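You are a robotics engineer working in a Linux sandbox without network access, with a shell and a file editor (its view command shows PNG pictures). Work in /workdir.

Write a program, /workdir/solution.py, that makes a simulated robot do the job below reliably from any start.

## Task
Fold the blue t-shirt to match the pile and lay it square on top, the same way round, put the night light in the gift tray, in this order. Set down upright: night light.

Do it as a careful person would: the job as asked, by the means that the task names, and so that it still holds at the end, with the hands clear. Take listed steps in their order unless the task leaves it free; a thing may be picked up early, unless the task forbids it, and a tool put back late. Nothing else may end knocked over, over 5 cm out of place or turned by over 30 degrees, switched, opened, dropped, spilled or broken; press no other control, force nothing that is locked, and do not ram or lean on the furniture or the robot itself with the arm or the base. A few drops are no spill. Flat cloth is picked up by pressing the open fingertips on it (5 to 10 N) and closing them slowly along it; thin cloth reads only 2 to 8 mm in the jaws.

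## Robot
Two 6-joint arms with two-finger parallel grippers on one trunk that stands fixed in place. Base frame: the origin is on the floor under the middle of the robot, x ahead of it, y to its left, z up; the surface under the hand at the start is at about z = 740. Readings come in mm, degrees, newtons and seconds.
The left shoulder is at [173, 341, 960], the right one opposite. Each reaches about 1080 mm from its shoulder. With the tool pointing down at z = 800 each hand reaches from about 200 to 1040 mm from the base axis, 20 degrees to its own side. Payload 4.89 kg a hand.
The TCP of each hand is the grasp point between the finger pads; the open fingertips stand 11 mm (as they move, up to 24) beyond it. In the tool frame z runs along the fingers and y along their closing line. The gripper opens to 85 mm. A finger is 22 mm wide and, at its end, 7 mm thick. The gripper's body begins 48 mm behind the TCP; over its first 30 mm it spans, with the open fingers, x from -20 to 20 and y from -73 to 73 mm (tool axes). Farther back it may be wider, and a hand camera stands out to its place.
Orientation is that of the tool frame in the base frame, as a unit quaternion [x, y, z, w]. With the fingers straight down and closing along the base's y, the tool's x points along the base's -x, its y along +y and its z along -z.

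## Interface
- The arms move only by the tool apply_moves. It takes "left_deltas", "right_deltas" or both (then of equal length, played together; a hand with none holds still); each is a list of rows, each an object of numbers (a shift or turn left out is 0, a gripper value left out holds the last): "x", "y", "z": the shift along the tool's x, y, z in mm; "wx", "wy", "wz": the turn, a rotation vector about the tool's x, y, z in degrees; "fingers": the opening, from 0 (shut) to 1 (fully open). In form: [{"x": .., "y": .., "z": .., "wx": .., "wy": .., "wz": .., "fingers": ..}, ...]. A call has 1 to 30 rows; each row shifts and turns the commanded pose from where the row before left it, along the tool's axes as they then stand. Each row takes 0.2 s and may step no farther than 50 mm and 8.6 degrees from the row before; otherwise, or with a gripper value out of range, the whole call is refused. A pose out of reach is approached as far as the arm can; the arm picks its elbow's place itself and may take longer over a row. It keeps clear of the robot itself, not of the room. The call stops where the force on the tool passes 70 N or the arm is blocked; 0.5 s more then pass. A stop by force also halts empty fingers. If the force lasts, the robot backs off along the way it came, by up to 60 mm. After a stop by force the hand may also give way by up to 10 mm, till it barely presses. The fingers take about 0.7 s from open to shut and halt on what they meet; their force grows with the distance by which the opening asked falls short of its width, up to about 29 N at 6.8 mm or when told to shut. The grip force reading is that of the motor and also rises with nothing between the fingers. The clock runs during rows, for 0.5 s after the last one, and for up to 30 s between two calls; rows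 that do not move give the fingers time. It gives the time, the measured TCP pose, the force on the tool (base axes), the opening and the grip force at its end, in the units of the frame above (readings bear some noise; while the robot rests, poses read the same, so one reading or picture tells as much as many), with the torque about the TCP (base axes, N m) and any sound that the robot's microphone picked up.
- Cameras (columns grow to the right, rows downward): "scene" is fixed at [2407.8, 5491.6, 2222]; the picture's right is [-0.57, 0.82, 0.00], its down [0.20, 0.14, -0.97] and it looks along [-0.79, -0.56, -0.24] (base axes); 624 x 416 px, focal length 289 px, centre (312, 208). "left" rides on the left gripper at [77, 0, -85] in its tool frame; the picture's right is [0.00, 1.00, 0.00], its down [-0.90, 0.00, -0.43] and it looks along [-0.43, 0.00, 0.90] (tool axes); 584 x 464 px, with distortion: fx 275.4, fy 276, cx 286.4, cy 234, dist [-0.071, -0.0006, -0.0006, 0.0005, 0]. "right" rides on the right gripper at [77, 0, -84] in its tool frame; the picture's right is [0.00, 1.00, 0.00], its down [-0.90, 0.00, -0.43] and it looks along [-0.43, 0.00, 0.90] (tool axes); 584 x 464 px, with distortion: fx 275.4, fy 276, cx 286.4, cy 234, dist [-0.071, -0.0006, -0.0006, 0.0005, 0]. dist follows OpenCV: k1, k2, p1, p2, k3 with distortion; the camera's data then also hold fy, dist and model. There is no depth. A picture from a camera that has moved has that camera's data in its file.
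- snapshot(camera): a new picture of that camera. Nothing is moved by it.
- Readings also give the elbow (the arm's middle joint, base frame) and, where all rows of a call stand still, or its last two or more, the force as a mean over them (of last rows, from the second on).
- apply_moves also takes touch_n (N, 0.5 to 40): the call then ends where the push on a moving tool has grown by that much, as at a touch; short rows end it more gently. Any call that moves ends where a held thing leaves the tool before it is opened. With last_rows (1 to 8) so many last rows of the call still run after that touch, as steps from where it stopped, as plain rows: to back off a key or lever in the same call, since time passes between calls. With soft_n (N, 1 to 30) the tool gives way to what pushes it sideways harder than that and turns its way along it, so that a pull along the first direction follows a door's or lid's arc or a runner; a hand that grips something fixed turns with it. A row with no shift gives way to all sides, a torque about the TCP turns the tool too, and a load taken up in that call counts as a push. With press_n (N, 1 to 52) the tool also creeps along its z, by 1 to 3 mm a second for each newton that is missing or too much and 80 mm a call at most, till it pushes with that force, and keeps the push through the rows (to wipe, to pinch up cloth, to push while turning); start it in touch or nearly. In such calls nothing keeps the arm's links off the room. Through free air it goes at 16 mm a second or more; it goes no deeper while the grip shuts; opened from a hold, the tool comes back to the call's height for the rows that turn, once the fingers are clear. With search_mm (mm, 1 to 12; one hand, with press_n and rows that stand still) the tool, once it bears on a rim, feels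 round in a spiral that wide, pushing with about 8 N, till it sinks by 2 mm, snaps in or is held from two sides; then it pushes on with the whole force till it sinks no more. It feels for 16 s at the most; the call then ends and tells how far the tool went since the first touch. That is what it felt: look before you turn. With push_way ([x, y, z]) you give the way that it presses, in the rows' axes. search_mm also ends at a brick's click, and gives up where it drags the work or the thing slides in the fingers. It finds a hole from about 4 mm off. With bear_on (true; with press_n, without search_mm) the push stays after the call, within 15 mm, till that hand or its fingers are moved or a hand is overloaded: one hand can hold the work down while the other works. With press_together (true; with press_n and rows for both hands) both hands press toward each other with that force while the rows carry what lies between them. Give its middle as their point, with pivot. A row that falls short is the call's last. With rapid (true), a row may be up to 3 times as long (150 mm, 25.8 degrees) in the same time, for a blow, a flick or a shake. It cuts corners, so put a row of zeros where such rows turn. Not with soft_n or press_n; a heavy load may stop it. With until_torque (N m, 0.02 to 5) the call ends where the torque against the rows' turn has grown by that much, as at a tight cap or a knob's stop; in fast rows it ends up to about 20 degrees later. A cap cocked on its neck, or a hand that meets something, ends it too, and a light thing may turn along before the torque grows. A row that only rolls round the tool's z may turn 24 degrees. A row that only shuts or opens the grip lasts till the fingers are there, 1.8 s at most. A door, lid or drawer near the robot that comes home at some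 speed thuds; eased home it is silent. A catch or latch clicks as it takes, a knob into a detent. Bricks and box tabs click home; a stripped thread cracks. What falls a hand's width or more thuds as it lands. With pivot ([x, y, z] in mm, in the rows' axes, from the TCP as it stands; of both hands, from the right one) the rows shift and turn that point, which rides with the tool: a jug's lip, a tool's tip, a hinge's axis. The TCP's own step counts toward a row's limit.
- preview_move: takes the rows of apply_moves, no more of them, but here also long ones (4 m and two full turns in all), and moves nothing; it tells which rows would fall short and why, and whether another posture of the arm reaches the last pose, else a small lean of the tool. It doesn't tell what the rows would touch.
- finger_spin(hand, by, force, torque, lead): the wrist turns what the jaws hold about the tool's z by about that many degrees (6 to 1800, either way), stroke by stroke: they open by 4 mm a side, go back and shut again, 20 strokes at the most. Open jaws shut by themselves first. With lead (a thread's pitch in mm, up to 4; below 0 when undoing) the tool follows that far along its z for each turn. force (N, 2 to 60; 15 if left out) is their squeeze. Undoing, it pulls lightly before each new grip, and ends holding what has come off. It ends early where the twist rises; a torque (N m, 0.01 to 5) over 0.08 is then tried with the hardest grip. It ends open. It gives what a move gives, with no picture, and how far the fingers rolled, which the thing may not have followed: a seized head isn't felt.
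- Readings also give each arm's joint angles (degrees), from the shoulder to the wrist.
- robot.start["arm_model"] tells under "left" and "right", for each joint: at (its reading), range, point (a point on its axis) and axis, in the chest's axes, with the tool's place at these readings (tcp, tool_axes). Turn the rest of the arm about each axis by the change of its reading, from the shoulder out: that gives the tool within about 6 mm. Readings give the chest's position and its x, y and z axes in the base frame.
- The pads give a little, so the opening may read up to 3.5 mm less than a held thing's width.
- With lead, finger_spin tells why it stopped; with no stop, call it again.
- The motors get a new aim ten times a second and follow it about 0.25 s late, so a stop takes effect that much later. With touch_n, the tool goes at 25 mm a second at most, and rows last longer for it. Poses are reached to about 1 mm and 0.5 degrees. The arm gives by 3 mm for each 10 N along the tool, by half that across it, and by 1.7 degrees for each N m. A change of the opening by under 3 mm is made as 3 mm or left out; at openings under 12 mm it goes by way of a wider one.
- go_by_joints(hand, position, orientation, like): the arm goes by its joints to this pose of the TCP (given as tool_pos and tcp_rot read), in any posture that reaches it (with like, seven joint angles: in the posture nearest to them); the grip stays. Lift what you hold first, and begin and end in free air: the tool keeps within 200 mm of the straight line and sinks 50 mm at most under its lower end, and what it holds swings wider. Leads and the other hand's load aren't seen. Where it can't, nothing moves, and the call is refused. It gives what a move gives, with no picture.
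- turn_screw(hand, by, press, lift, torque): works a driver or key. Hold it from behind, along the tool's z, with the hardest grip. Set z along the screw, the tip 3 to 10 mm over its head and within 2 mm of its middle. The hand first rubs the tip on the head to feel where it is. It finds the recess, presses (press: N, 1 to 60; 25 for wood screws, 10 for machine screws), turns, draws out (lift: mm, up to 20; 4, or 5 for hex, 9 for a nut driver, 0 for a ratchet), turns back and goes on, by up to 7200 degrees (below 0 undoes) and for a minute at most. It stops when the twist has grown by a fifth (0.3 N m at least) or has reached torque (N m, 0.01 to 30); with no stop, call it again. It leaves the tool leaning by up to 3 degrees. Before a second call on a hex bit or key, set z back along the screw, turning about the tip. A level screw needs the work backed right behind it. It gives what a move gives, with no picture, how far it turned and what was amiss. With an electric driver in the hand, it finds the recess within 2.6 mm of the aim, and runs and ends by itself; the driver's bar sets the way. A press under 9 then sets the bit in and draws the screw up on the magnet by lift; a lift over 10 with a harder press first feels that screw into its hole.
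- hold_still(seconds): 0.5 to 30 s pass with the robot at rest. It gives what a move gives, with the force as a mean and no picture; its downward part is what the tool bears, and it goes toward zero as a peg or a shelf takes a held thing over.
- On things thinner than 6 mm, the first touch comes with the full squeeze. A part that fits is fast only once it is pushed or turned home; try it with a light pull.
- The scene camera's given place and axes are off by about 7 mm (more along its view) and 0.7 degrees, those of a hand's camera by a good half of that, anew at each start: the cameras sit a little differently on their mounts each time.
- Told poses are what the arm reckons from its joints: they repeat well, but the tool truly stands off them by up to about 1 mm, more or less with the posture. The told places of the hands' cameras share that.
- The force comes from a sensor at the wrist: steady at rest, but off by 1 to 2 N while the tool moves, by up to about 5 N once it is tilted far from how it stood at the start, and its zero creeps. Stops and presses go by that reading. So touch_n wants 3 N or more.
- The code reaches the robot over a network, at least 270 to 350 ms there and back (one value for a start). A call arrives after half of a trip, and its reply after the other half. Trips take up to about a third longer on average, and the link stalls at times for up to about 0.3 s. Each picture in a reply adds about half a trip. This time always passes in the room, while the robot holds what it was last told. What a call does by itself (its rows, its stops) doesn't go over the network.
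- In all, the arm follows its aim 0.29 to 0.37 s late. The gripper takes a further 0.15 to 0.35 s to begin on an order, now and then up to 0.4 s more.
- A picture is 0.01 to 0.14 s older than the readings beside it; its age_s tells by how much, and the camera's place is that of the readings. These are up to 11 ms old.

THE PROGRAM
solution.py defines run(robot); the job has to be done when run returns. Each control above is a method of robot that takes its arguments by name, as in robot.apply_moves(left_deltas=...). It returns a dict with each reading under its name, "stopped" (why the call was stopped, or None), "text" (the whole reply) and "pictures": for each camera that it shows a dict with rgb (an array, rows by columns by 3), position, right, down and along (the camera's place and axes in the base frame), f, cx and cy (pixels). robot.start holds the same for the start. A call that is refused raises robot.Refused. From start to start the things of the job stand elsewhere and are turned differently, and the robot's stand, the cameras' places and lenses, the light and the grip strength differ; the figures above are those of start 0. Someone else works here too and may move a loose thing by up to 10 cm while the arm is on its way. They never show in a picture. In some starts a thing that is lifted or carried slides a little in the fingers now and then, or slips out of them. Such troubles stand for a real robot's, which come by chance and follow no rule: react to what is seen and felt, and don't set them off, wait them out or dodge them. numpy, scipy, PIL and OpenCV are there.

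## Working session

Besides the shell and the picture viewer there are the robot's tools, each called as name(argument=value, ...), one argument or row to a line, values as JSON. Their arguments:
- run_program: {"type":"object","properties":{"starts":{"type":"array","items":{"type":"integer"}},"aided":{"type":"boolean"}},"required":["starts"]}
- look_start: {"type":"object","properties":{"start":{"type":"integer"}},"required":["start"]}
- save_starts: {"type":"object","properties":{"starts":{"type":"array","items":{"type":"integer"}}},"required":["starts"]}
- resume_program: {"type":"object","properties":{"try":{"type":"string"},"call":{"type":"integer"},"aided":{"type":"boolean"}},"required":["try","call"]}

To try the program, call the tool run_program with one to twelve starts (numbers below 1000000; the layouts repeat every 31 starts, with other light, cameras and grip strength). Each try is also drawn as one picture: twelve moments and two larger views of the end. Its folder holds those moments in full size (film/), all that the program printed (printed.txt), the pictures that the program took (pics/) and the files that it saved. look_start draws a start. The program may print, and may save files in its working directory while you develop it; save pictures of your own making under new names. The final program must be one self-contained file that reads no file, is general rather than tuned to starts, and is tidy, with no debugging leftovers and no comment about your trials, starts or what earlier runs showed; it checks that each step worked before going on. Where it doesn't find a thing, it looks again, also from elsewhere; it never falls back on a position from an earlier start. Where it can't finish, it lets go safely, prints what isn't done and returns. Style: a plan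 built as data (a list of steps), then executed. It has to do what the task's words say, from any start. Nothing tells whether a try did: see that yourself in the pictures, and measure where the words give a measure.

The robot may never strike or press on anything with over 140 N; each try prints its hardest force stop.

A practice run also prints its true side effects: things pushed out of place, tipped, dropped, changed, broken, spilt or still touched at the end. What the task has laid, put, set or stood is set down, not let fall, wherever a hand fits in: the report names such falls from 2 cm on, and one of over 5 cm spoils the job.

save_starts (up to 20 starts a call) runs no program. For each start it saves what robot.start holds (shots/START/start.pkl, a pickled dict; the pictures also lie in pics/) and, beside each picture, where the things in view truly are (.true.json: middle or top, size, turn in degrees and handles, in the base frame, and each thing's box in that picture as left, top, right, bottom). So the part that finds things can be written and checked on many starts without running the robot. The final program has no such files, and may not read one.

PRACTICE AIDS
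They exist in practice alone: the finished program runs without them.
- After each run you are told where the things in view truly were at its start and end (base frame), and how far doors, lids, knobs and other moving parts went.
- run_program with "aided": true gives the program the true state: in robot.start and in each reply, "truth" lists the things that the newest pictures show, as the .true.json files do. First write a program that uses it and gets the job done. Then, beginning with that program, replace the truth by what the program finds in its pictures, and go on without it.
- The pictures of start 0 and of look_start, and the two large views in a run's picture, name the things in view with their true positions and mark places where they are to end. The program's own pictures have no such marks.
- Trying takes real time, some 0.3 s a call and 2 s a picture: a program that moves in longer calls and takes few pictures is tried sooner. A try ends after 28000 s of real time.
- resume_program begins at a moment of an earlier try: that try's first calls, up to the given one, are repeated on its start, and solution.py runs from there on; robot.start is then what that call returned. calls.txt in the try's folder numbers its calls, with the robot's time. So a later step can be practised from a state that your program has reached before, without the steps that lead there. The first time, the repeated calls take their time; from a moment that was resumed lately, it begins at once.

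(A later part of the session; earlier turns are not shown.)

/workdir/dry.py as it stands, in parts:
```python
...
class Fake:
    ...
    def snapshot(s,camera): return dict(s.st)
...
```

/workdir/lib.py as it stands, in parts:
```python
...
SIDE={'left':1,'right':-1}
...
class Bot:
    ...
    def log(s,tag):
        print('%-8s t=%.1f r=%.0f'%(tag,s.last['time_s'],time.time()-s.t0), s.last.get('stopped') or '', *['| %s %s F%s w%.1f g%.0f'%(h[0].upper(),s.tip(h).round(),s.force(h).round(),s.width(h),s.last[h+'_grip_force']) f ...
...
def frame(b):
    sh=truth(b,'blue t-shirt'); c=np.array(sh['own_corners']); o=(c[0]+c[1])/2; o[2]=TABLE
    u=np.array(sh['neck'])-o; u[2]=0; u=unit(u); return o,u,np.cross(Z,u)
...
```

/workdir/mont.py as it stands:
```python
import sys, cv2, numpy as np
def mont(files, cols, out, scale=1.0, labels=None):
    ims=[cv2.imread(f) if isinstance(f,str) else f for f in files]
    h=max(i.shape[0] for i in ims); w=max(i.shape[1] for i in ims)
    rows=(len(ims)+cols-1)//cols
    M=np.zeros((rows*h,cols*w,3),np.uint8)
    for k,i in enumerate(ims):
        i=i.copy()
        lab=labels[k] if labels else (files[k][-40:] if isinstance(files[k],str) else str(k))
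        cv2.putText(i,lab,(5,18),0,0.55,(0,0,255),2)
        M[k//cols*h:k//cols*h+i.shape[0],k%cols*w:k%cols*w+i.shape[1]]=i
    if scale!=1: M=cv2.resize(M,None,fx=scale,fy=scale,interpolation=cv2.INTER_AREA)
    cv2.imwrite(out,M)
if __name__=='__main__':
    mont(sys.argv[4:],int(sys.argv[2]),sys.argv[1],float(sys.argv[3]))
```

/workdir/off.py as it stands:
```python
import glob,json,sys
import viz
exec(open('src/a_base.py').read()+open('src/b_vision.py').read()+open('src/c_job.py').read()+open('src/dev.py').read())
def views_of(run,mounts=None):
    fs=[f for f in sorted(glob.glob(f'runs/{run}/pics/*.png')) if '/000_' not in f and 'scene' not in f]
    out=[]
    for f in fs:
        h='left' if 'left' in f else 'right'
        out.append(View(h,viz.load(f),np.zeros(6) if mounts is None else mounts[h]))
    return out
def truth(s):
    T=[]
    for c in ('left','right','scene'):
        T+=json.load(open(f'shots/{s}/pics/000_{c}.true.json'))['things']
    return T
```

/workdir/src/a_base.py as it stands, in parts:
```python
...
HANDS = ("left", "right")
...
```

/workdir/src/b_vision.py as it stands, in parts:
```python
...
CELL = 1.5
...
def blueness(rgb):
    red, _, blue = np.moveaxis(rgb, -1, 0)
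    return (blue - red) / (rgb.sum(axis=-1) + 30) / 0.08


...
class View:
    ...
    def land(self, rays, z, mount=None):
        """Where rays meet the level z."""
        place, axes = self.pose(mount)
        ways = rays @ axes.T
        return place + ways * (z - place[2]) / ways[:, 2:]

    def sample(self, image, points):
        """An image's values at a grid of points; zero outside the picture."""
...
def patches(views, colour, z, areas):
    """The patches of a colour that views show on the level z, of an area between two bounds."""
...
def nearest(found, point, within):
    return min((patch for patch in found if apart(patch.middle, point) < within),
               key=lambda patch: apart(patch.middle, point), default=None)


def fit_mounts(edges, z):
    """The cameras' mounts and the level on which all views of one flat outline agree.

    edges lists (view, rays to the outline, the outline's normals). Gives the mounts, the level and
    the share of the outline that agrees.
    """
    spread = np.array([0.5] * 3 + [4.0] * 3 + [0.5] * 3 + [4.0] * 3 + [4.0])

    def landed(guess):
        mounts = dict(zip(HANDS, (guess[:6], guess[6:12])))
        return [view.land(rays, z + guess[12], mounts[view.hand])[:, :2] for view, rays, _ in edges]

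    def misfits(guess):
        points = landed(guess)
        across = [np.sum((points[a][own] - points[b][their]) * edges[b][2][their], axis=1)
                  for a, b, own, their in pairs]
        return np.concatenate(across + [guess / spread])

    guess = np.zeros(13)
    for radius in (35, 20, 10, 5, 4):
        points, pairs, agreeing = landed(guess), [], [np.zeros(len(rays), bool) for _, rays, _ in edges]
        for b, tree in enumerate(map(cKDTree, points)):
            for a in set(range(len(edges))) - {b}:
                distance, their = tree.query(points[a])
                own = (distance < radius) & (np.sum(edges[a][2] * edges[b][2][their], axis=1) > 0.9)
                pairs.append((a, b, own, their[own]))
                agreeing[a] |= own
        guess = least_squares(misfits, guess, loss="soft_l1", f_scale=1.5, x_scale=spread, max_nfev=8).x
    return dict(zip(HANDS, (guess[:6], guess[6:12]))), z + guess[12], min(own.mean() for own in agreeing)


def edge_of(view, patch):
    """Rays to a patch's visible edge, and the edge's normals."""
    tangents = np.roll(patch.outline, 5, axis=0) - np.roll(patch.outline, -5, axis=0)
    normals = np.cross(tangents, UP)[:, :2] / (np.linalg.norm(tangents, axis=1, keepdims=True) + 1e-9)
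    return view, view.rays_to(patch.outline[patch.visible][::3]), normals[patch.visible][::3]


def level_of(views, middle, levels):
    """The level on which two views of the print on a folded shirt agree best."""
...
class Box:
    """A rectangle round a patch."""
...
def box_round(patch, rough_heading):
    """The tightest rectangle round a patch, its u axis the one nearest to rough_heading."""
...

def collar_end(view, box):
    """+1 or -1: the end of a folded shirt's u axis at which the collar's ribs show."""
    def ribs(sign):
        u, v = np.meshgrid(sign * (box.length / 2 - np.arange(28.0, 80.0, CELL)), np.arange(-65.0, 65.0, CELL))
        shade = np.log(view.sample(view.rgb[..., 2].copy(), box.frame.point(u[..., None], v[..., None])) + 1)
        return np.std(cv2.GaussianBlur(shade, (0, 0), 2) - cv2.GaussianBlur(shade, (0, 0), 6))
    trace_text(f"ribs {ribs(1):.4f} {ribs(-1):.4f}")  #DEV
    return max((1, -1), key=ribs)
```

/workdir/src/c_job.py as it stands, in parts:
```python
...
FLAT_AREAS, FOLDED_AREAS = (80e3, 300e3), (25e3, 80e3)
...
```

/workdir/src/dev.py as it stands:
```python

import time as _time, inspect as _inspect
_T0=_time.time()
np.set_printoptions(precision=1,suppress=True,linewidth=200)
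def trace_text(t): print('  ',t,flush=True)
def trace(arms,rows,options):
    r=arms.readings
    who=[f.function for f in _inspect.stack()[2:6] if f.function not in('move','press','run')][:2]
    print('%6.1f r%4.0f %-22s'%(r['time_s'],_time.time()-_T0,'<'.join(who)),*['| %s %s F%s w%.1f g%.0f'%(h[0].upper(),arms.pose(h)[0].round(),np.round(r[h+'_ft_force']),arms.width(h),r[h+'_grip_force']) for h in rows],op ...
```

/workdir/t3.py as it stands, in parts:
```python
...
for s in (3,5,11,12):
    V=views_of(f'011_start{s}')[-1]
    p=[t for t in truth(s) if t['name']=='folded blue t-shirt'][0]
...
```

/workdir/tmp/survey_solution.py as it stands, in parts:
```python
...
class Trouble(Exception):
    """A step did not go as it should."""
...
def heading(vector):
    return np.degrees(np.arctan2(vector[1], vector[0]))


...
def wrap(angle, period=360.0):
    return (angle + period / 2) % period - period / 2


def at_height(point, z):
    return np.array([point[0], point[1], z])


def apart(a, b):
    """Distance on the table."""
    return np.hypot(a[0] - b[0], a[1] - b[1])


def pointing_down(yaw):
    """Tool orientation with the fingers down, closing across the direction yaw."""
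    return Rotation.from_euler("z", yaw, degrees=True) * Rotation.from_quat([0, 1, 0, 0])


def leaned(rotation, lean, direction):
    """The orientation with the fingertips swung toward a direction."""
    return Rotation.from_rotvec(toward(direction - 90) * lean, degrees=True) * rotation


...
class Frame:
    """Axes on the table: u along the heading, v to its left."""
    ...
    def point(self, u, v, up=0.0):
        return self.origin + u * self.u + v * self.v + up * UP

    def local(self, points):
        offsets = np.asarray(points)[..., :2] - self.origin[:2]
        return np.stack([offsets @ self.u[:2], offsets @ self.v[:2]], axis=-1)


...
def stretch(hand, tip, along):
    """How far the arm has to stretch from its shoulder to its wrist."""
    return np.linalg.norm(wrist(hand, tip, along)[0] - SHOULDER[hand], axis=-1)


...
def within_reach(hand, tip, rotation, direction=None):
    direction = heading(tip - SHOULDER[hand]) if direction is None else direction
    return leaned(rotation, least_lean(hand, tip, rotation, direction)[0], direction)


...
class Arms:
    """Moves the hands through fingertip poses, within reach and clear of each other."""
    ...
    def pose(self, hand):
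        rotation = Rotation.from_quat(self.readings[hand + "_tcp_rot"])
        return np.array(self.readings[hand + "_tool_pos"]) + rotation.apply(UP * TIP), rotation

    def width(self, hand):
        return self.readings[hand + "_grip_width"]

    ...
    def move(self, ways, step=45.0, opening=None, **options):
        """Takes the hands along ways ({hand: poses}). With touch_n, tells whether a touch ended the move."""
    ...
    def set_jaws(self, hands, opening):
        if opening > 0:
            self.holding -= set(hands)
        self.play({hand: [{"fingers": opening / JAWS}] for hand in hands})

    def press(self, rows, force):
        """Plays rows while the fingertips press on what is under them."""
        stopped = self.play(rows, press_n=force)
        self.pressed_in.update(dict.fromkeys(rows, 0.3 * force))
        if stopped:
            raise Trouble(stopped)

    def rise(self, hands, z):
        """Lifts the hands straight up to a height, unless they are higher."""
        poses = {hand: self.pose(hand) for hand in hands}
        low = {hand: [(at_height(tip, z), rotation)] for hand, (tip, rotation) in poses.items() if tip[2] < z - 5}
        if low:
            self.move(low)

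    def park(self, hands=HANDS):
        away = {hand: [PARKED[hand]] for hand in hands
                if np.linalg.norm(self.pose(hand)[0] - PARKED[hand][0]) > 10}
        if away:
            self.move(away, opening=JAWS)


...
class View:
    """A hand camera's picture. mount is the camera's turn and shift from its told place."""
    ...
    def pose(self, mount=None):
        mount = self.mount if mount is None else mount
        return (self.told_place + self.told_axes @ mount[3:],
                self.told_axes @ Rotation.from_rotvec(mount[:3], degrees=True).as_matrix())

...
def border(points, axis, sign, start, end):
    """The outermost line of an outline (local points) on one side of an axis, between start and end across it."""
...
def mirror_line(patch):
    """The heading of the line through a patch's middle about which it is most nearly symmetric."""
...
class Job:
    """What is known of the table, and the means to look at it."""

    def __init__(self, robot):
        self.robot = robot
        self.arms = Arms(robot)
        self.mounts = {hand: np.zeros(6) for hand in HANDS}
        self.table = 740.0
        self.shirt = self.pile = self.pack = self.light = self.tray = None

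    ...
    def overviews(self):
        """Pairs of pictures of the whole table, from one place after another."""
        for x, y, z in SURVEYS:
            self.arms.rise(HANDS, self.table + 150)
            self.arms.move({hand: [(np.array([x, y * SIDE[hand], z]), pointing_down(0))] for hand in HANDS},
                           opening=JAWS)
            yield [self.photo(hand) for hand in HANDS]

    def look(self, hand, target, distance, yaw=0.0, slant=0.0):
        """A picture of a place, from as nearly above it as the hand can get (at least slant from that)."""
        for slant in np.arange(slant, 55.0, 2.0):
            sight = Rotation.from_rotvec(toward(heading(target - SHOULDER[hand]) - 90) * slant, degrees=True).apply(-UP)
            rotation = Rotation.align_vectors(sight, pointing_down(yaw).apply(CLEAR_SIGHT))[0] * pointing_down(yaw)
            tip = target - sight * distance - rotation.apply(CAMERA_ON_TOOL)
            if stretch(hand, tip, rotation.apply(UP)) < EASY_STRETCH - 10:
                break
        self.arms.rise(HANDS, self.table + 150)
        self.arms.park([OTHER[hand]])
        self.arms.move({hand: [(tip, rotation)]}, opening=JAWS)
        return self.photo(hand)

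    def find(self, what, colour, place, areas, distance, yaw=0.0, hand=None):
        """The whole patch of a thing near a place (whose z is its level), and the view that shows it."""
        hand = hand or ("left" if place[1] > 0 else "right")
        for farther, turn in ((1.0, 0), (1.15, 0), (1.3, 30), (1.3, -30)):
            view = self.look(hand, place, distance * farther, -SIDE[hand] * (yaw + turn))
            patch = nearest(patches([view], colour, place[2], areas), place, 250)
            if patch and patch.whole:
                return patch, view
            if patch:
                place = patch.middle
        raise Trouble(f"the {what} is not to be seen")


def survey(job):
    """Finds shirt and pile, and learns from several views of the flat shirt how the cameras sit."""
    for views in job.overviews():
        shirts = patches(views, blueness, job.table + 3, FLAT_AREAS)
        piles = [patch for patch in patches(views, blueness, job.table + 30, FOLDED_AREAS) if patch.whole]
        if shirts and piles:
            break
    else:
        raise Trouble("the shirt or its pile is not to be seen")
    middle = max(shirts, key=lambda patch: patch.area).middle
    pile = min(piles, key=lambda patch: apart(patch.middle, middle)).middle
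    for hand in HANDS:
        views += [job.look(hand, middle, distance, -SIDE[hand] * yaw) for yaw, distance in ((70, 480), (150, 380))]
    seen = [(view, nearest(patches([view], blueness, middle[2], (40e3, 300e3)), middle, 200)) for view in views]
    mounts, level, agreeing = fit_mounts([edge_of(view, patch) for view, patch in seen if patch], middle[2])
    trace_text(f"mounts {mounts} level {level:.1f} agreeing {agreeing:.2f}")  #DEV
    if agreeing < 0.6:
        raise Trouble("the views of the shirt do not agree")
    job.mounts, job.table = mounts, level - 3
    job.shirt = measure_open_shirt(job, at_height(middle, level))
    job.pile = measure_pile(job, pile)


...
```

View /workdir/tmp/m1.png

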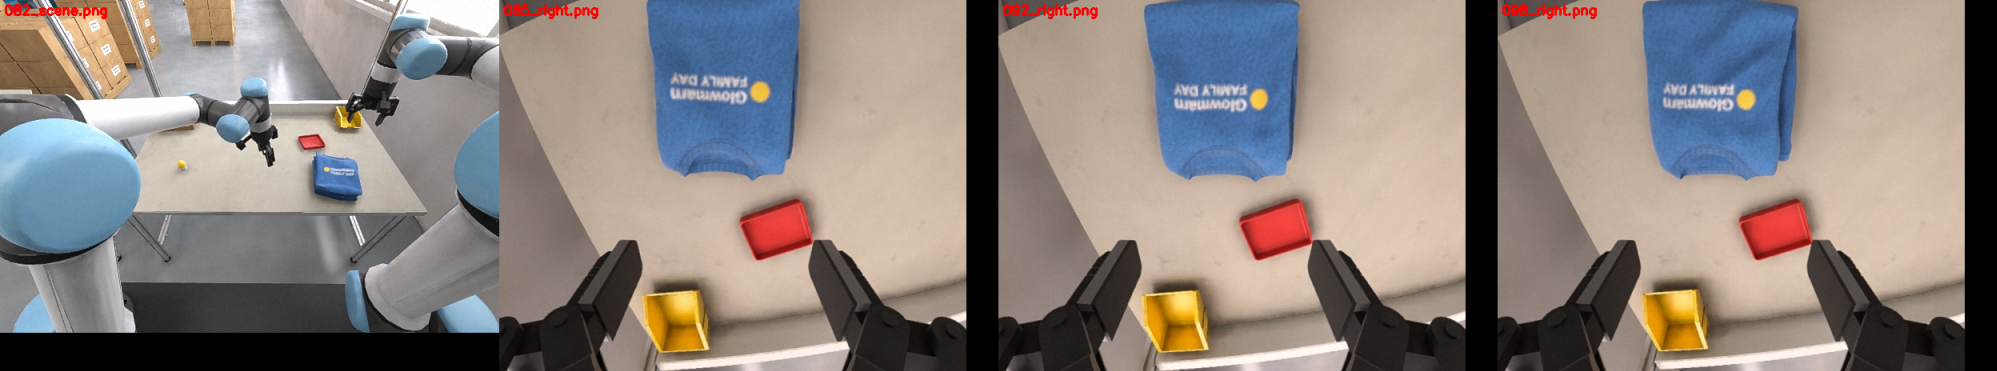

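resume_program(
  try="runs/010_start3",
  call=59,
  aided=true,
)

```text
start 3: the program ran to its end; ended at 145 s after 13 calls; force stops 0; side effects: none; picture: runs/013_start3/film.png
truly, at the start (base frame, mm): blue t-shirt middle [750.0, 48.0, 742.0], its own corners (two of the hem, then the upper outer ends) [[482.0, -121.0, 742.0], [500.0, 243.0, 742.0], [890.0, 316.0, 743.0], [863.0, -232.0, 743.0]], the middle of its top edge [974.0, 37.0, 742.0], 100% lying open; night light middle [707.0, 368.0, 768.0], turned 87.0 degrees; works tray top [910.0, -342.0, 744.0], turned -80.0 degrees; folded blue t-shirt middle [637.0, -393.0, 771.0], turned -101.0 degrees; folded blue t-shirt middle [633.0, -406.0, 750.0], turned -104.0 degrees
truly, at the end (base frame, mm): blue t-shirt middle [640.0, -392.0, 795.0], its own corners (two of the hem, then the upper outer ends) [[743.0, -361.0, 788.0], [707.0, -479.0, 795.0], [677.0, -365.0, 787.0], [669.0, -447.0, 805.0]], the middle of its top edge [764.0, -418.0, 777.0], 26% lying open; night light middle [707.0, 368.0, 768.0], turned 87.0 degrees; works tray top [910.0, -342.0, 744.0], turned -80.0 degrees; folded blue t-shirt middle [641.0, -395.0, 771.0], turned -100.0 degrees; folded blue t-shirt middle [638.0, -409.0, 750.0], turned -103.0 degrees; gift tray middle [910.0, -342.0, 751.0], turned -80.0 degrees
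aside gap288 st560 t=122.4 r=3  | L [479. 299. 999.] F[ 0.  0. -0.] w85.1 g0 | R [ 599. -386. 1081.] F[0. 1. 0.] w85.1 g0
look gap447 st623 t=124.6 r=5  | L [479. 300. 999.] F[ 0. -0.  0.] w85.1 g0 | R [ 698. -404. 1030.] F[ 1. -0. -0.] w85.1 g0
   truth {'centre': [625.0, -393.0, 796.0], 'corners': [[766.0, -326.0, 797.0], [546.0, -280.0, 789.0], [501.0, -464.0, 799.0], [725.0, -510.0, 784.0]], 'top_z': 824.0, 'own_corners': [[730.0, -365.0, 793.0], [690.0, -478.0, 798.0], [664.0, -359.0, 789.0], [650.0, -448.0, 812.0]], 'lies_open': 0.27, 'neck': [747.0, -428.0, 783.0]}
   pile [634.0, -392.0, 771.0] -102.0
   pile [630.0, -405.0, 750.0] -104.0
over gap447 st592 t=127.5 r=12  | L [479. 300. 999.] F[ 0. -0.  0.] w85.1 g0 | R [ 641. -394.  788.] F[1. 0. 2.] w85.1 g0
press    t=130.2 r=36  | L [479. 300. 999.] F[ 0. -0.  0.] w85.1 g0 | R [ 641. -394.  784.] F[-1.  1.  3.] w85.1 g0
slide    t=132.0 r=53  | L [479. 300. 999.] F[ 0. -0.  0.] w85.1 g0 | R [ 669. -400.  783.] F[-2.  1.  4.] w85.1 g0
look gap447 st623 t=134.4 r=61  | L [479. 300. 999.] F[ 0. -0.  0.] w85.1 g0 | R [ 699. -405. 1030.] F[0. 1. 0.] w85.1 g0
   truth {'centre': [639.0, -397.0, 795.0], 'corners': [[777.0, -326.0, 792.0], [555.0, -285.0, 790.0], [521.0, -472.0, 807.0], [742.0, -510.0, 778.0]], 'top_z': 819.0, 'own_corners': [[742.0, -364.0, 790.0], [708.0, -480.0, 795.0], [676.0, -366.0, 786.0], [669.0, -450.0, 806.0]], 'lies_open': 0.27, 'neck': [761.0, -428.0, 781.0]}
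   pile [641.0, -395.0, 771.0] -100.0
   pile [638.0, -409.0, 750.0] -103.0
over gap447 st592 t=137.4 r=66  | L [479. 300. 999.] F[ 0. -0.  0.] w85.1 g0 | R [ 641. -394.  788.] F[1. 1. 0.] w85.1 g0
press    t=140.0 r=89  | L [479. 300. 999.] F[ 0. -0.  0.] w85.1 g0 | R [ 642. -394.  780.] F[ 1. -1.  6.] w85.1 g0
slide    t=141.8 r=111  | L [479. 300. 999.] F[ 0. -0.  0.] w85.1 g0 | R [ 646. -371.  779.] F[-1. -2.  4.] w85.6 g0
look gap446 st623 t=144.2 r=125  | L [479. 300. 999.] F[ 0. -0.  0.] w85.1 g0 | R [ 699. -404. 1029.] F[0. 0. 1.] w85.1 g0
   truth {'centre': [640.0, -392.0, 795.0], 'corners': [[777.0, -316.0, 787.0], [551.0, -286.0, 797.0], [527.0, -468.0, 810.0], [738.0, -509.0, 786.0]], 'top_z': 821.0, 'own_corners': [[743.0, -361.0, 788.0], [707.0, -479.0, 795.0], [677.0, -365.0, 787.0], [669.0, -447.0, 805.0]], 'lies_open': 0.26, 'neck': [764.0, -418.0, 777.0]}
   pile [641.0, -395.0, 771.0] -100.0
   pile [638.0, -409.0, 750.0] -103.0
```

```bash
cd /workdir; ls runs/00[3-6]*/pics | grep png | tr '\n' ' '; python3 - <<'E'
import glob
from viz import *
ims=[]
for r in ('004','005','006'):
    fs=[f for f in sorted(glob.glob(f'runs/{r}_start3/pics/*.png')) if '/000_' not in f and 'scene' not in f]
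    print(r,[f.split('/')[-1] for f in fs])
E
```

```text
000_left.png 000_right.png 000_scene.png 002_left.png 003_right.png 010_left.png 011_right.png 013_left.png 014_right.png 015_scene.png 000_left.png 000_right.png 000_scene.png 005_left.png 006_right.png 009_left.png 010_right.png 012_left.png 013_right.png 018_left.png 019_right.png 025_right.png 026_left.png 029_right.png 030_left.png 032_right.png 033_left.png 039_left.png 040_right.png 000_left.png 000_right.png 000_scene.png 018_left.png 019_right.png 025_left.png 026_right.png 029_left.png 030_right.png 035_left.png 036_right.png 000_left.png 000_right.png 000_scene.png 020_left.png 021_right.png 026_left.png 027_right.png 031_left.png 032_right.png 037_left.png 038_right.png 004 ['005_left.png', '006_right.png', '009_left.png', '010_right.png', '012_left.png', '013_right.png', '018_left.png', '019_right.png', '025_right.png', '026_left.png', '029_right.png', '030_left.png', '032_right.png', '033_left.png', '039_left.png', '040_right.png']
005 ['018_left.png', '019_right.png', '025_left.png', '026_right.png', '029_left.png', '030_right.png', '035_left.png', '036_right.png']
006 ['020_left.png', '021_right.png', '026_left.png', '027_right.png', '031_left.png', '032_right.png', '037_left.png', '038_right.png']
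```

```bash
cd /workdir; python3 - <<'E'
from mont import mont
mont(['runs/004_start3/pics/'+f for f in ('006_right.png','010_right.png','013_right.png','019_right.png','039_left.png')]+['runs/006_start3/pics/'+f for f in ('020_left.png','031_left.png','037_left.png','038_right.png')],3,'tmp/m1.png',1)
E
```

```text
(no output)
```

View /workdir/tmp/m1.png

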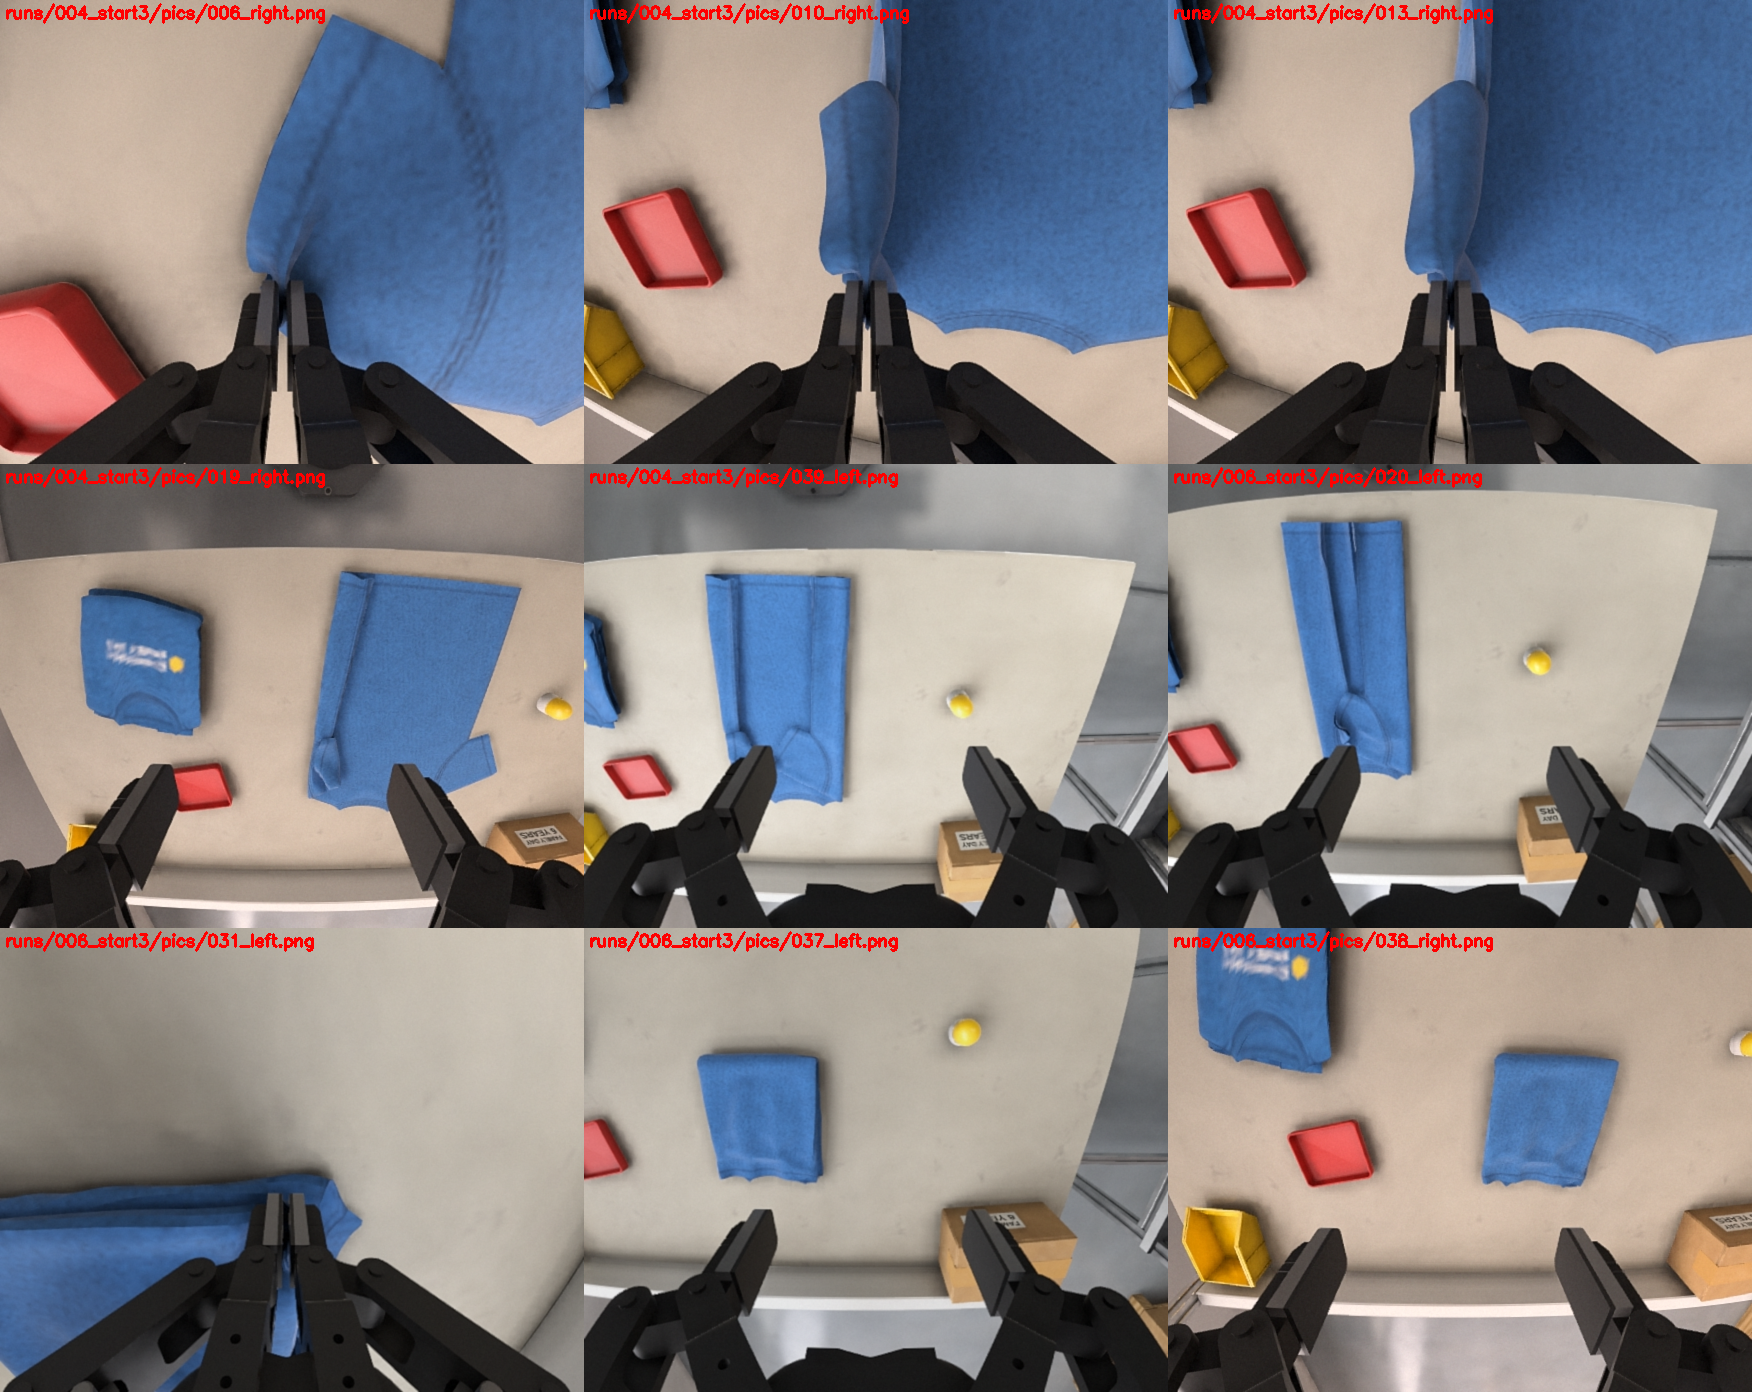

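```bash
cd /workdir; python3 - <<'E'
import re
p='src/b_vision.py'; s=open(p).read()
old=s[s.index('def fit_mounts'):s.index('def edge_of')]
new='''def fit_mounts(edges, z):
    """The cameras' mounts with which all views of one outline on the level z agree.

    edges lists (view, rays to the outline, the outline's normals). Also gives the share that agrees.
    """
    spread = np.array(([0.5] * 3 + [4.0] * 3) * 2)

    def mounts(guess):
        return dict(zip(HANDS, (guess[:6], guess[6:])))

    def landed(guess):
        return [view.land(rays, z, mounts(guess)[view.hand])[:, :2] for view, rays, _ in edges]

    def misfits(guess):
        points = landed(guess)
        across = [np.sum((points[a][own] - points[b][their]) * edges[b][2][their], axis=1) / 5
                  for a, b, own, their in pairs]
        return np.concatenate(across + [guess / spread])

    guess = np.zeros(12)
    for radius in (35, 20, 10, 5, 4):
        points, pairs, agreeing = landed(guess), [], [np.zeros(len(rays), bool) for _, rays, _ in edges]
        for b, tree in enumerate(map(cKDTree, points)):
            for a in set(range(len(edges))) - {b}:
                distance, their = tree.query(points[a])
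                own = (distance < radius) & (np.sum(edges[a][2] * edges[b][2][their], axis=1) > 0.9)
                pairs.append((a, b, own, their[own]))
                agreeing[a] |= own
        guess = least_squares(misfits, guess, loss="soft_l1", x_scale=spread, max_nfev=8).x
    return mounts(guess), min(own.mean() for own in agreeing)


'''
s=s.replace(old,new)
old=s[s.index('def collar_end'):]
new='''def collar_end(view, box):
    """+1 or -1: the end of a folded shirt's u axis at which the dark ring of the collar shows."""
    def ring(sign):
        u, v = np.meshgrid(sign * (box.length / 2 - np.arange(25.0, 115.0, CELL)), np.arange(-75.0, 75.0, CELL))
        rgb = view.sample(view.rgb, box.frame.point(u[..., None], v[..., None]))
        shade = cv2.GaussianBlur(np.log(rgb[..., 2] + 1), (0, 0), 1.5)
        lines = cv2.morphologyEx(shade, cv2.MORPH_BLACKHAT, np.ones((13, 13), np.uint8))
        printed = cv2.dilate((blueness(rgb) < 1.5).astype(np.uint8), np.ones((17, 17), np.uint8))
        return np.percentile(lines * (printed == 0), 94)
    trace_text(f"ring {ring(1):.4f} {ring(-1):.4f}")  #DEV
    return max((1, -1), key=ring)
'''
s=s.replace(old,new)
open(p,'w').write(s)
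E
cat > t4.py <<'E'
from off import *
def trace_text(t): print(t)
for s in (3,5,11,12):
    V=views_of(f'011_start{s}')
    sh=[t for t in truth(s) if t['name']=='blue t-shirt'][0]; mid=np.array(sh['centre'])
    seen = [(view, nearest(patches([view], blueness, 743, (40e3, 300e3)), mid, 200)) for view in V[:6]]
    m,ag=fit_mounts([edge_of(v,p) for v,p in seen if p],743)
    V=views_of(f'011_start{s}',m)
    p=[t for t in truth(s) if t['name']=='folded blue t-shirt'][0]; c=np.array(p['centre'])
    top=level_of(V[-2:],c,740+np.arange(10.,130))
    for dz in (8,14):
        b=box_round(nearest(patches([V[-1]],blueness,top-dz,FOLDED_AREAS),c,100),0)
        F=Frame(c,p['yaw']+90)
        print(s,ag,'top',top,F.local(b.frame.origin),'%.1f %.0f %.0f'%(b.frame.heading-F.heading,b.length,b.width))
    collar_end(V[-1],Box(Frame(at_height(b.frame.origin,top),b.frame.heading),b.length,b.width))
    collar_end(V[-2],Box(Frame(at_height(b.frame.origin,top),b.frame.heading),b.length,b.width))
E
python3 t4.py
```

```text
3 0.9934426229508196 top 776.0 [-1.5 -1.2] 0.1 235 212
3 0.9934426229508196 top 776.0 [-1.5 -0.7] -0.1 239 216
   ring 0.1070 0.0332
   ring 0.0970 0.0321
5 1.0 top 774.0 [-3.4 -0.6] 0.1 236 213
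5 1.0 top 774.0 [-3.2 -1.1] 0.6 240 217
   ring 0.1003 0.0307
   ring 0.0890 0.0310
11 1.0 top 775.0 [-2.5 -0. ] -0.2 235 213
11 1.0 top 775.0 [-2.5 -1.3] 0.9 239 216
   ring 0.1044 0.0312
   ring 0.0975 0.0319
12 1.0 top 775.0 [ 0.2 -1. ] 0.0 236 213
12 1.0 top 775.0 [ 0.2 -1. ] 0.0 238 216
   ring 0.1015 0.0308
   ring 0.0902 0.0318
```

```bash
cd /workdir; cat > src/c_job.py <<'E'


# ---------------------------------------------------------------- looking

TABLE = 740.0
CLOTH_LEVEL, PACK_LEVEL = TABLE + 3, TABLE + 14
FLAT_AREAS, FOLDED_AREAS = (70e3, 300e3), (25e3, 70e3)
SURVEYS = [(560.0, 240.0, 1180.0), (640.0, 380.0, 1150.0), (480.0, 160.0, 1220.0)]


@dataclass
class Shirt:
    """The shirt before it is halved. Its frame has the origin in the middle of the hem and heads for the collar."""
    frame: Frame
    length: float
    half_width: float
    sleeve_tip: np.ndarray

    @property
    def middle(self):
        return self.frame.point(self.length / 2, 0, CLOTH_LEVEL - TABLE)


class Job:
    """What is known of the table, and the means to look at it."""

    def __init__(self, robot):
        self.robot = robot
        self.arms = Arms(robot)
        self.mounts = {hand: np.zeros(6) for hand in HANDS}
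        self.shirt = self.pile = self.pack = self.light = self.tray = None
        self.flaws = []

    def photo(self, hand):
        return View(hand, self.robot.snapshot(camera=hand)["pictures"][hand], self.mounts[hand])

    def overviews(self):
        """Pairs of pictures of the whole table, from one place after another."""
        for x, y, z in SURVEYS:
            self.arms.rise(HANDS, TABLE + 150)
            self.arms.move({hand: [(np.array([x, y * SIDE[hand], z]), pointing_down(0))] for hand in HANDS},
                           opening=JAWS)
            yield [self.photo(hand) for hand in HANDS]

    def look(self, hand, target, distance, yaw=0.0, slant=0.0):
        """A picture of a place, from as nearly above it as the hand can get (at least slant from that)."""
        for slant in np.arange(slant, 55.0, 2.0):
            sight = leaned(pointing_down(0), slant, heading(target - SHOULDER[hand])).apply(UP)
            rotation = Rotation.align_vectors(sight, pointing_down(yaw).apply(CLEAR_SIGHT))[0] * pointing_down(yaw)
            tip = target - sight * distance - rotation.apply(CAMERA_ON_TOOL)
            if stretch(hand, tip, rotation.apply(UP)) < EASY_STRETCH - 10:
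                break
        self.arms.rise(HANDS, TABLE + 130)
        self.arms.park([OTHER[hand]])
        self.arms.move({hand: [(tip, rotation)]}, opening=JAWS)
        return self.photo(hand)

    def find(self, what, colour, place, areas, distance, hand=None):
        """The whole patch of a thing near a place (whose z is its level), and the view that shows it."""
        hand = hand or nearer_hand(place)
        for farther, turn in ((1.0, 0), (1.15, 0), (1.3, 30), (1.3, -30)):
            view = self.look(hand, place, distance * farther, -SIDE[hand] * turn)
            patch = nearest(patches([view], colour, place[2], areas), place, 200)
            if patch and patch.whole:
                return patch, view
            if patch:
                place = patch.middle
        raise Trouble(f"the {what} is not to be seen")


def nearer_hand(place):
    return "left" if place[1] > 0 else "right"


def survey(job):
    """Finds shirt and pile, and learns from several views of the flat shirt how the cameras sit."""
    for views in job.overviews():
        shirts = patches(views, blueness, CLOTH_LEVEL, FLAT_AREAS)
        piles = [patch for patch in patches(views, blueness, TABLE + 30, FOLDED_AREAS) if patch.whole]
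        if shirts and piles:
            break
    else:
        raise Trouble("the shirt or its pile is not to be seen")
    middle = max(shirts, key=lambda patch: patch.area).middle
    pile = min(piles, key=lambda patch: apart(patch.middle, middle)).middle
    for hand in HANDS:
        views += [job.look(hand, middle, distance, -SIDE[hand] * yaw) for yaw, distance in ((70, 480), (150, 380))]
    seen = [(view, nearest(patches([view], blueness, CLOTH_LEVEL, FLAT_AREAS), middle, 200)) for view in views]
    mounts, agreeing = fit_mounts([edge_of(view, patch) for view, patch in seen if patch], CLOTH_LEVEL)
    trace_text(f"mounts {mounts} agreeing {agreeing:.2f}")  #DEV
    if agreeing < 0.6:
        raise Trouble("the views of the shirt do not agree")
    job.mounts = mounts
    job.pile = measure_pile(job, pile)
    job.shirt = measure_open_shirt(job, middle)


def measure_open_shirt(job, place):
    patch, _ = job.find("shirt", blueness, place, FLAT_AREAS, 620)
    frame = Frame(at_height(patch.middle, TABLE), mirror_line(patch))
    points = frame.local(patch.outline)
    if points[np.argmax(points[:, 1]), 0] < 0:
        frame, points = Frame(frame.origin, frame.heading + 180), -points
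    hem = border(points, 0, -1, -100, 100)
    left, right = (border(points, 1, side, hem + 30, hem + 200) for side in (1, -1))
    points = np.abs(points - [hem, (left + right) / 2])
    shirt = Shirt(Frame(frame.point(hem, (left + right) / 2), frame.heading), points[:, 0].max(), (left - right) / 2,
                  points[np.argmax(points[:, 1])])
    trace_text(f"{shirt}")  #DEV
    return shirt


def follow_shirt(job, side):
    """Finds the shirt anew by its hem and by a side that still lies open. Gives its outline in its frame."""
    shirt = job.shirt
    patch, _ = job.find("shirt", blueness, shirt.middle, FLAT_AREAS, 620)
    for _ in range(2):
        points = shirt.frame.local(patch.outline)
        hem = border(points, 0, -1, np.median(points[:, 1]) - 60, np.median(points[:, 1]) + 60)
        near, far = (border(points, 1, side, hem + u - 35, hem + u + 35) for u in (50, 210))
        shirt.frame = Frame(shirt.frame.point(hem, near - side * shirt.half_width),
                            shirt.frame.heading + heading((160, far - near)))
    trace_text(f"{shirt.frame}")  #DEV
    return shirt.frame.local(patch.outline)


def measure_box(job, what, place, areas, distance, rough_heading):
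    patch, view = job.find(what, blueness, place, areas, distance)
    box = box_round(patch, rough_heading)
    trace_text(f"{what} {box} fill {patch.area / box.length / box.width:.2f}")  #DEV
    return box


def pile_box(patch, top, rough_heading):
    box = box_round(patch, rough_heading)
    return Box(Frame(at_height(box.frame.origin, top), box.frame.heading), box.length, box.width)


def measure_pile(job, place):
    """The box round the pile, on the level of its top and heading for the collar."""
    hand = nearer_hand(place)
    aside = job.look(hand, place, 380, slant=30)
    patch, above = job.find("pile", blueness, place, FOLDED_AREAS, 380, hand)
    top = level_of([aside, above], patch.middle, TABLE + np.arange(10.0, 130.0))
    patch = nearest(patches([above], blueness, top - 14, FOLDED_AREAS), patch.middle, 100) or patch
    box = max((pile_box(patch, top, rough) for rough in (0, 90)), key=lambda box: box.length)
    box = pile_box(patch, top, box.frame.heading if collar_end(above, box) > 0 else wrap(box.frame.heading + 180))
    trace_text(f"pile {box}")  #DEV
    return box
E
cat > src/d_cloth.py <<'E'


# ---------------------------------------------------------------- the shirt

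BITE = 22.0                     # how far inside an edge the inner fingertip presses
NECK_X = 860.0                  # the shirt is drawn this near before it is halved


def edge_grip(hand, spot, inward):
    """The orientation that closes along inward at a spot, leaning only so that both fingertips still touch."""
    yaw = wrap(heading(inward) + 90, 180) if abs(inward[1]) > 0.7 else wrap(heading(inward), 180) - 90 * SIDE[hand]
    return within_reach(hand, spot - inward * 25, pointing_down(yaw), yaw)


def pinch(job, spots, inward, opening=34.0, force=7.0, clearance=8.0):
    """Pinches an edge with both hands: the inner fingertips stay on their spots, the outer ones sweep the edge up."""
    arms = job.arms
    grips = {hand: edge_grip(hand, spots[hand], inward) for hand in HANDS}
    middles = {hand: spots[hand] - inward * opening / 2 for hand in HANDS}
    arms.rise(HANDS, TABLE + 130)
    arms.park()
    arms.move({hand: [(middles[hand] + UP * up, grips[hand]) for up in (120, clearance)] for hand in HANDS},
              opening=opening)
    arms.press({hand: [{}] * 5 for hand in HANDS}, force)
    gaps = [*np.linspace(opening, 13.6, 5)[1:], 0.0]
    creep = {hand: float(np.sign(grips[hand].inv().apply(inward)[1]) * (opening - 3) / 2 / len(gaps)) for hand in HANDS}
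    arms.press({hand: [{"y": creep[hand], "fingers": float(gap / JAWS)} for gap in gaps] + [{}] * 2 for hand in HANDS},
               force)
    if any(arms.width(hand) < 0.7 for hand in HANDS):
        raise Trouble("a hand pinched no cloth")
    arms.holding = set(HANDS)
    return grips


def arc(start, end, rise):
    """Points on a flattened half circle, low enough to leave the cloth under it slack."""
    turns = np.linspace(0, np.pi, 13)[1:, None]
    return start + (end - start) * (1 - np.cos(turns)) / 2 + UP * np.sin(turns) * rise * apart(start, end) / 2


def swing(job, ways):
    """Carries the pinched edge along ways. If one hand loses it, the other lays it back where it was."""
    arms = job.arms
    starts = {hand: arms.pose(hand) for hand in HANDS}
    try:
        arms.move(ways, step=40)
    except Slip:
        done = np.argmin([np.linalg.norm(tip - arms.pose("left")[0]) for tip, _ in ways["left"]])
        arms.move({hand: [(tip + UP * (8 if hand in arms.holding else 40), rotation)
                          for tip, rotation in [*ways[hand][:done][::-1], starts[hand]]] for hand in HANDS}, step=40)
        raise


def release(job, onward, opening=21.0, comb=18.0, lift=8.0):
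    """Opens the fingers, strokes the edge out along onward and rises."""
    arms = job.arms
    arms.set_jaws(HANDS, opening)
    poses = {hand: arms.pose(hand) for hand in HANDS}
    arms.move({hand: [(tip + onward * comb + UP * up, rotation) for up in (lift, 110)]
               for hand, (tip, rotation) in poses.items()})


def fold_side(job, side):
    """Folds one side in, sleeve and all, along the line that gives the pile's width."""
    shirt = job.shirt
    follow_shirt(job, side) if job.shirt_seen_stale else None
    frame, line = shirt.frame, job.pile.width / 2
    far = "left" if side > 0 else "right"
    holds = {far: (shirt.sleeve_tip[0] - 8, shirt.sleeve_tip[1] - BITE - 8), OTHER[far]: (20, shirt.half_width - BITE)}
    spots = {hand: frame.point(u, side * v) for hand, (u, v) in holds.items()}
    ends = {hand: frame.point(u, side * (2 * line - v), 20 if hand == far else 14) for hand, (u, v) in holds.items()}
    grips = pinch(job, spots, -side * frame.v)
    ways = {}
    for hand in HANDS:
        points = arc(spots[hand] + UP * 6, ends[hand], 0.75)
        leans = np.linspace(0, 0 if hand == far else 30, len(points))
        ways[hand] = [(tip, leaned(grips[hand], lean, frame.heading + 90 * side)) for tip, lean in zip(points, leans)]
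    swing(job, ways)
    release(job, -side * frame.v)
E
```

```text
(no output)
```

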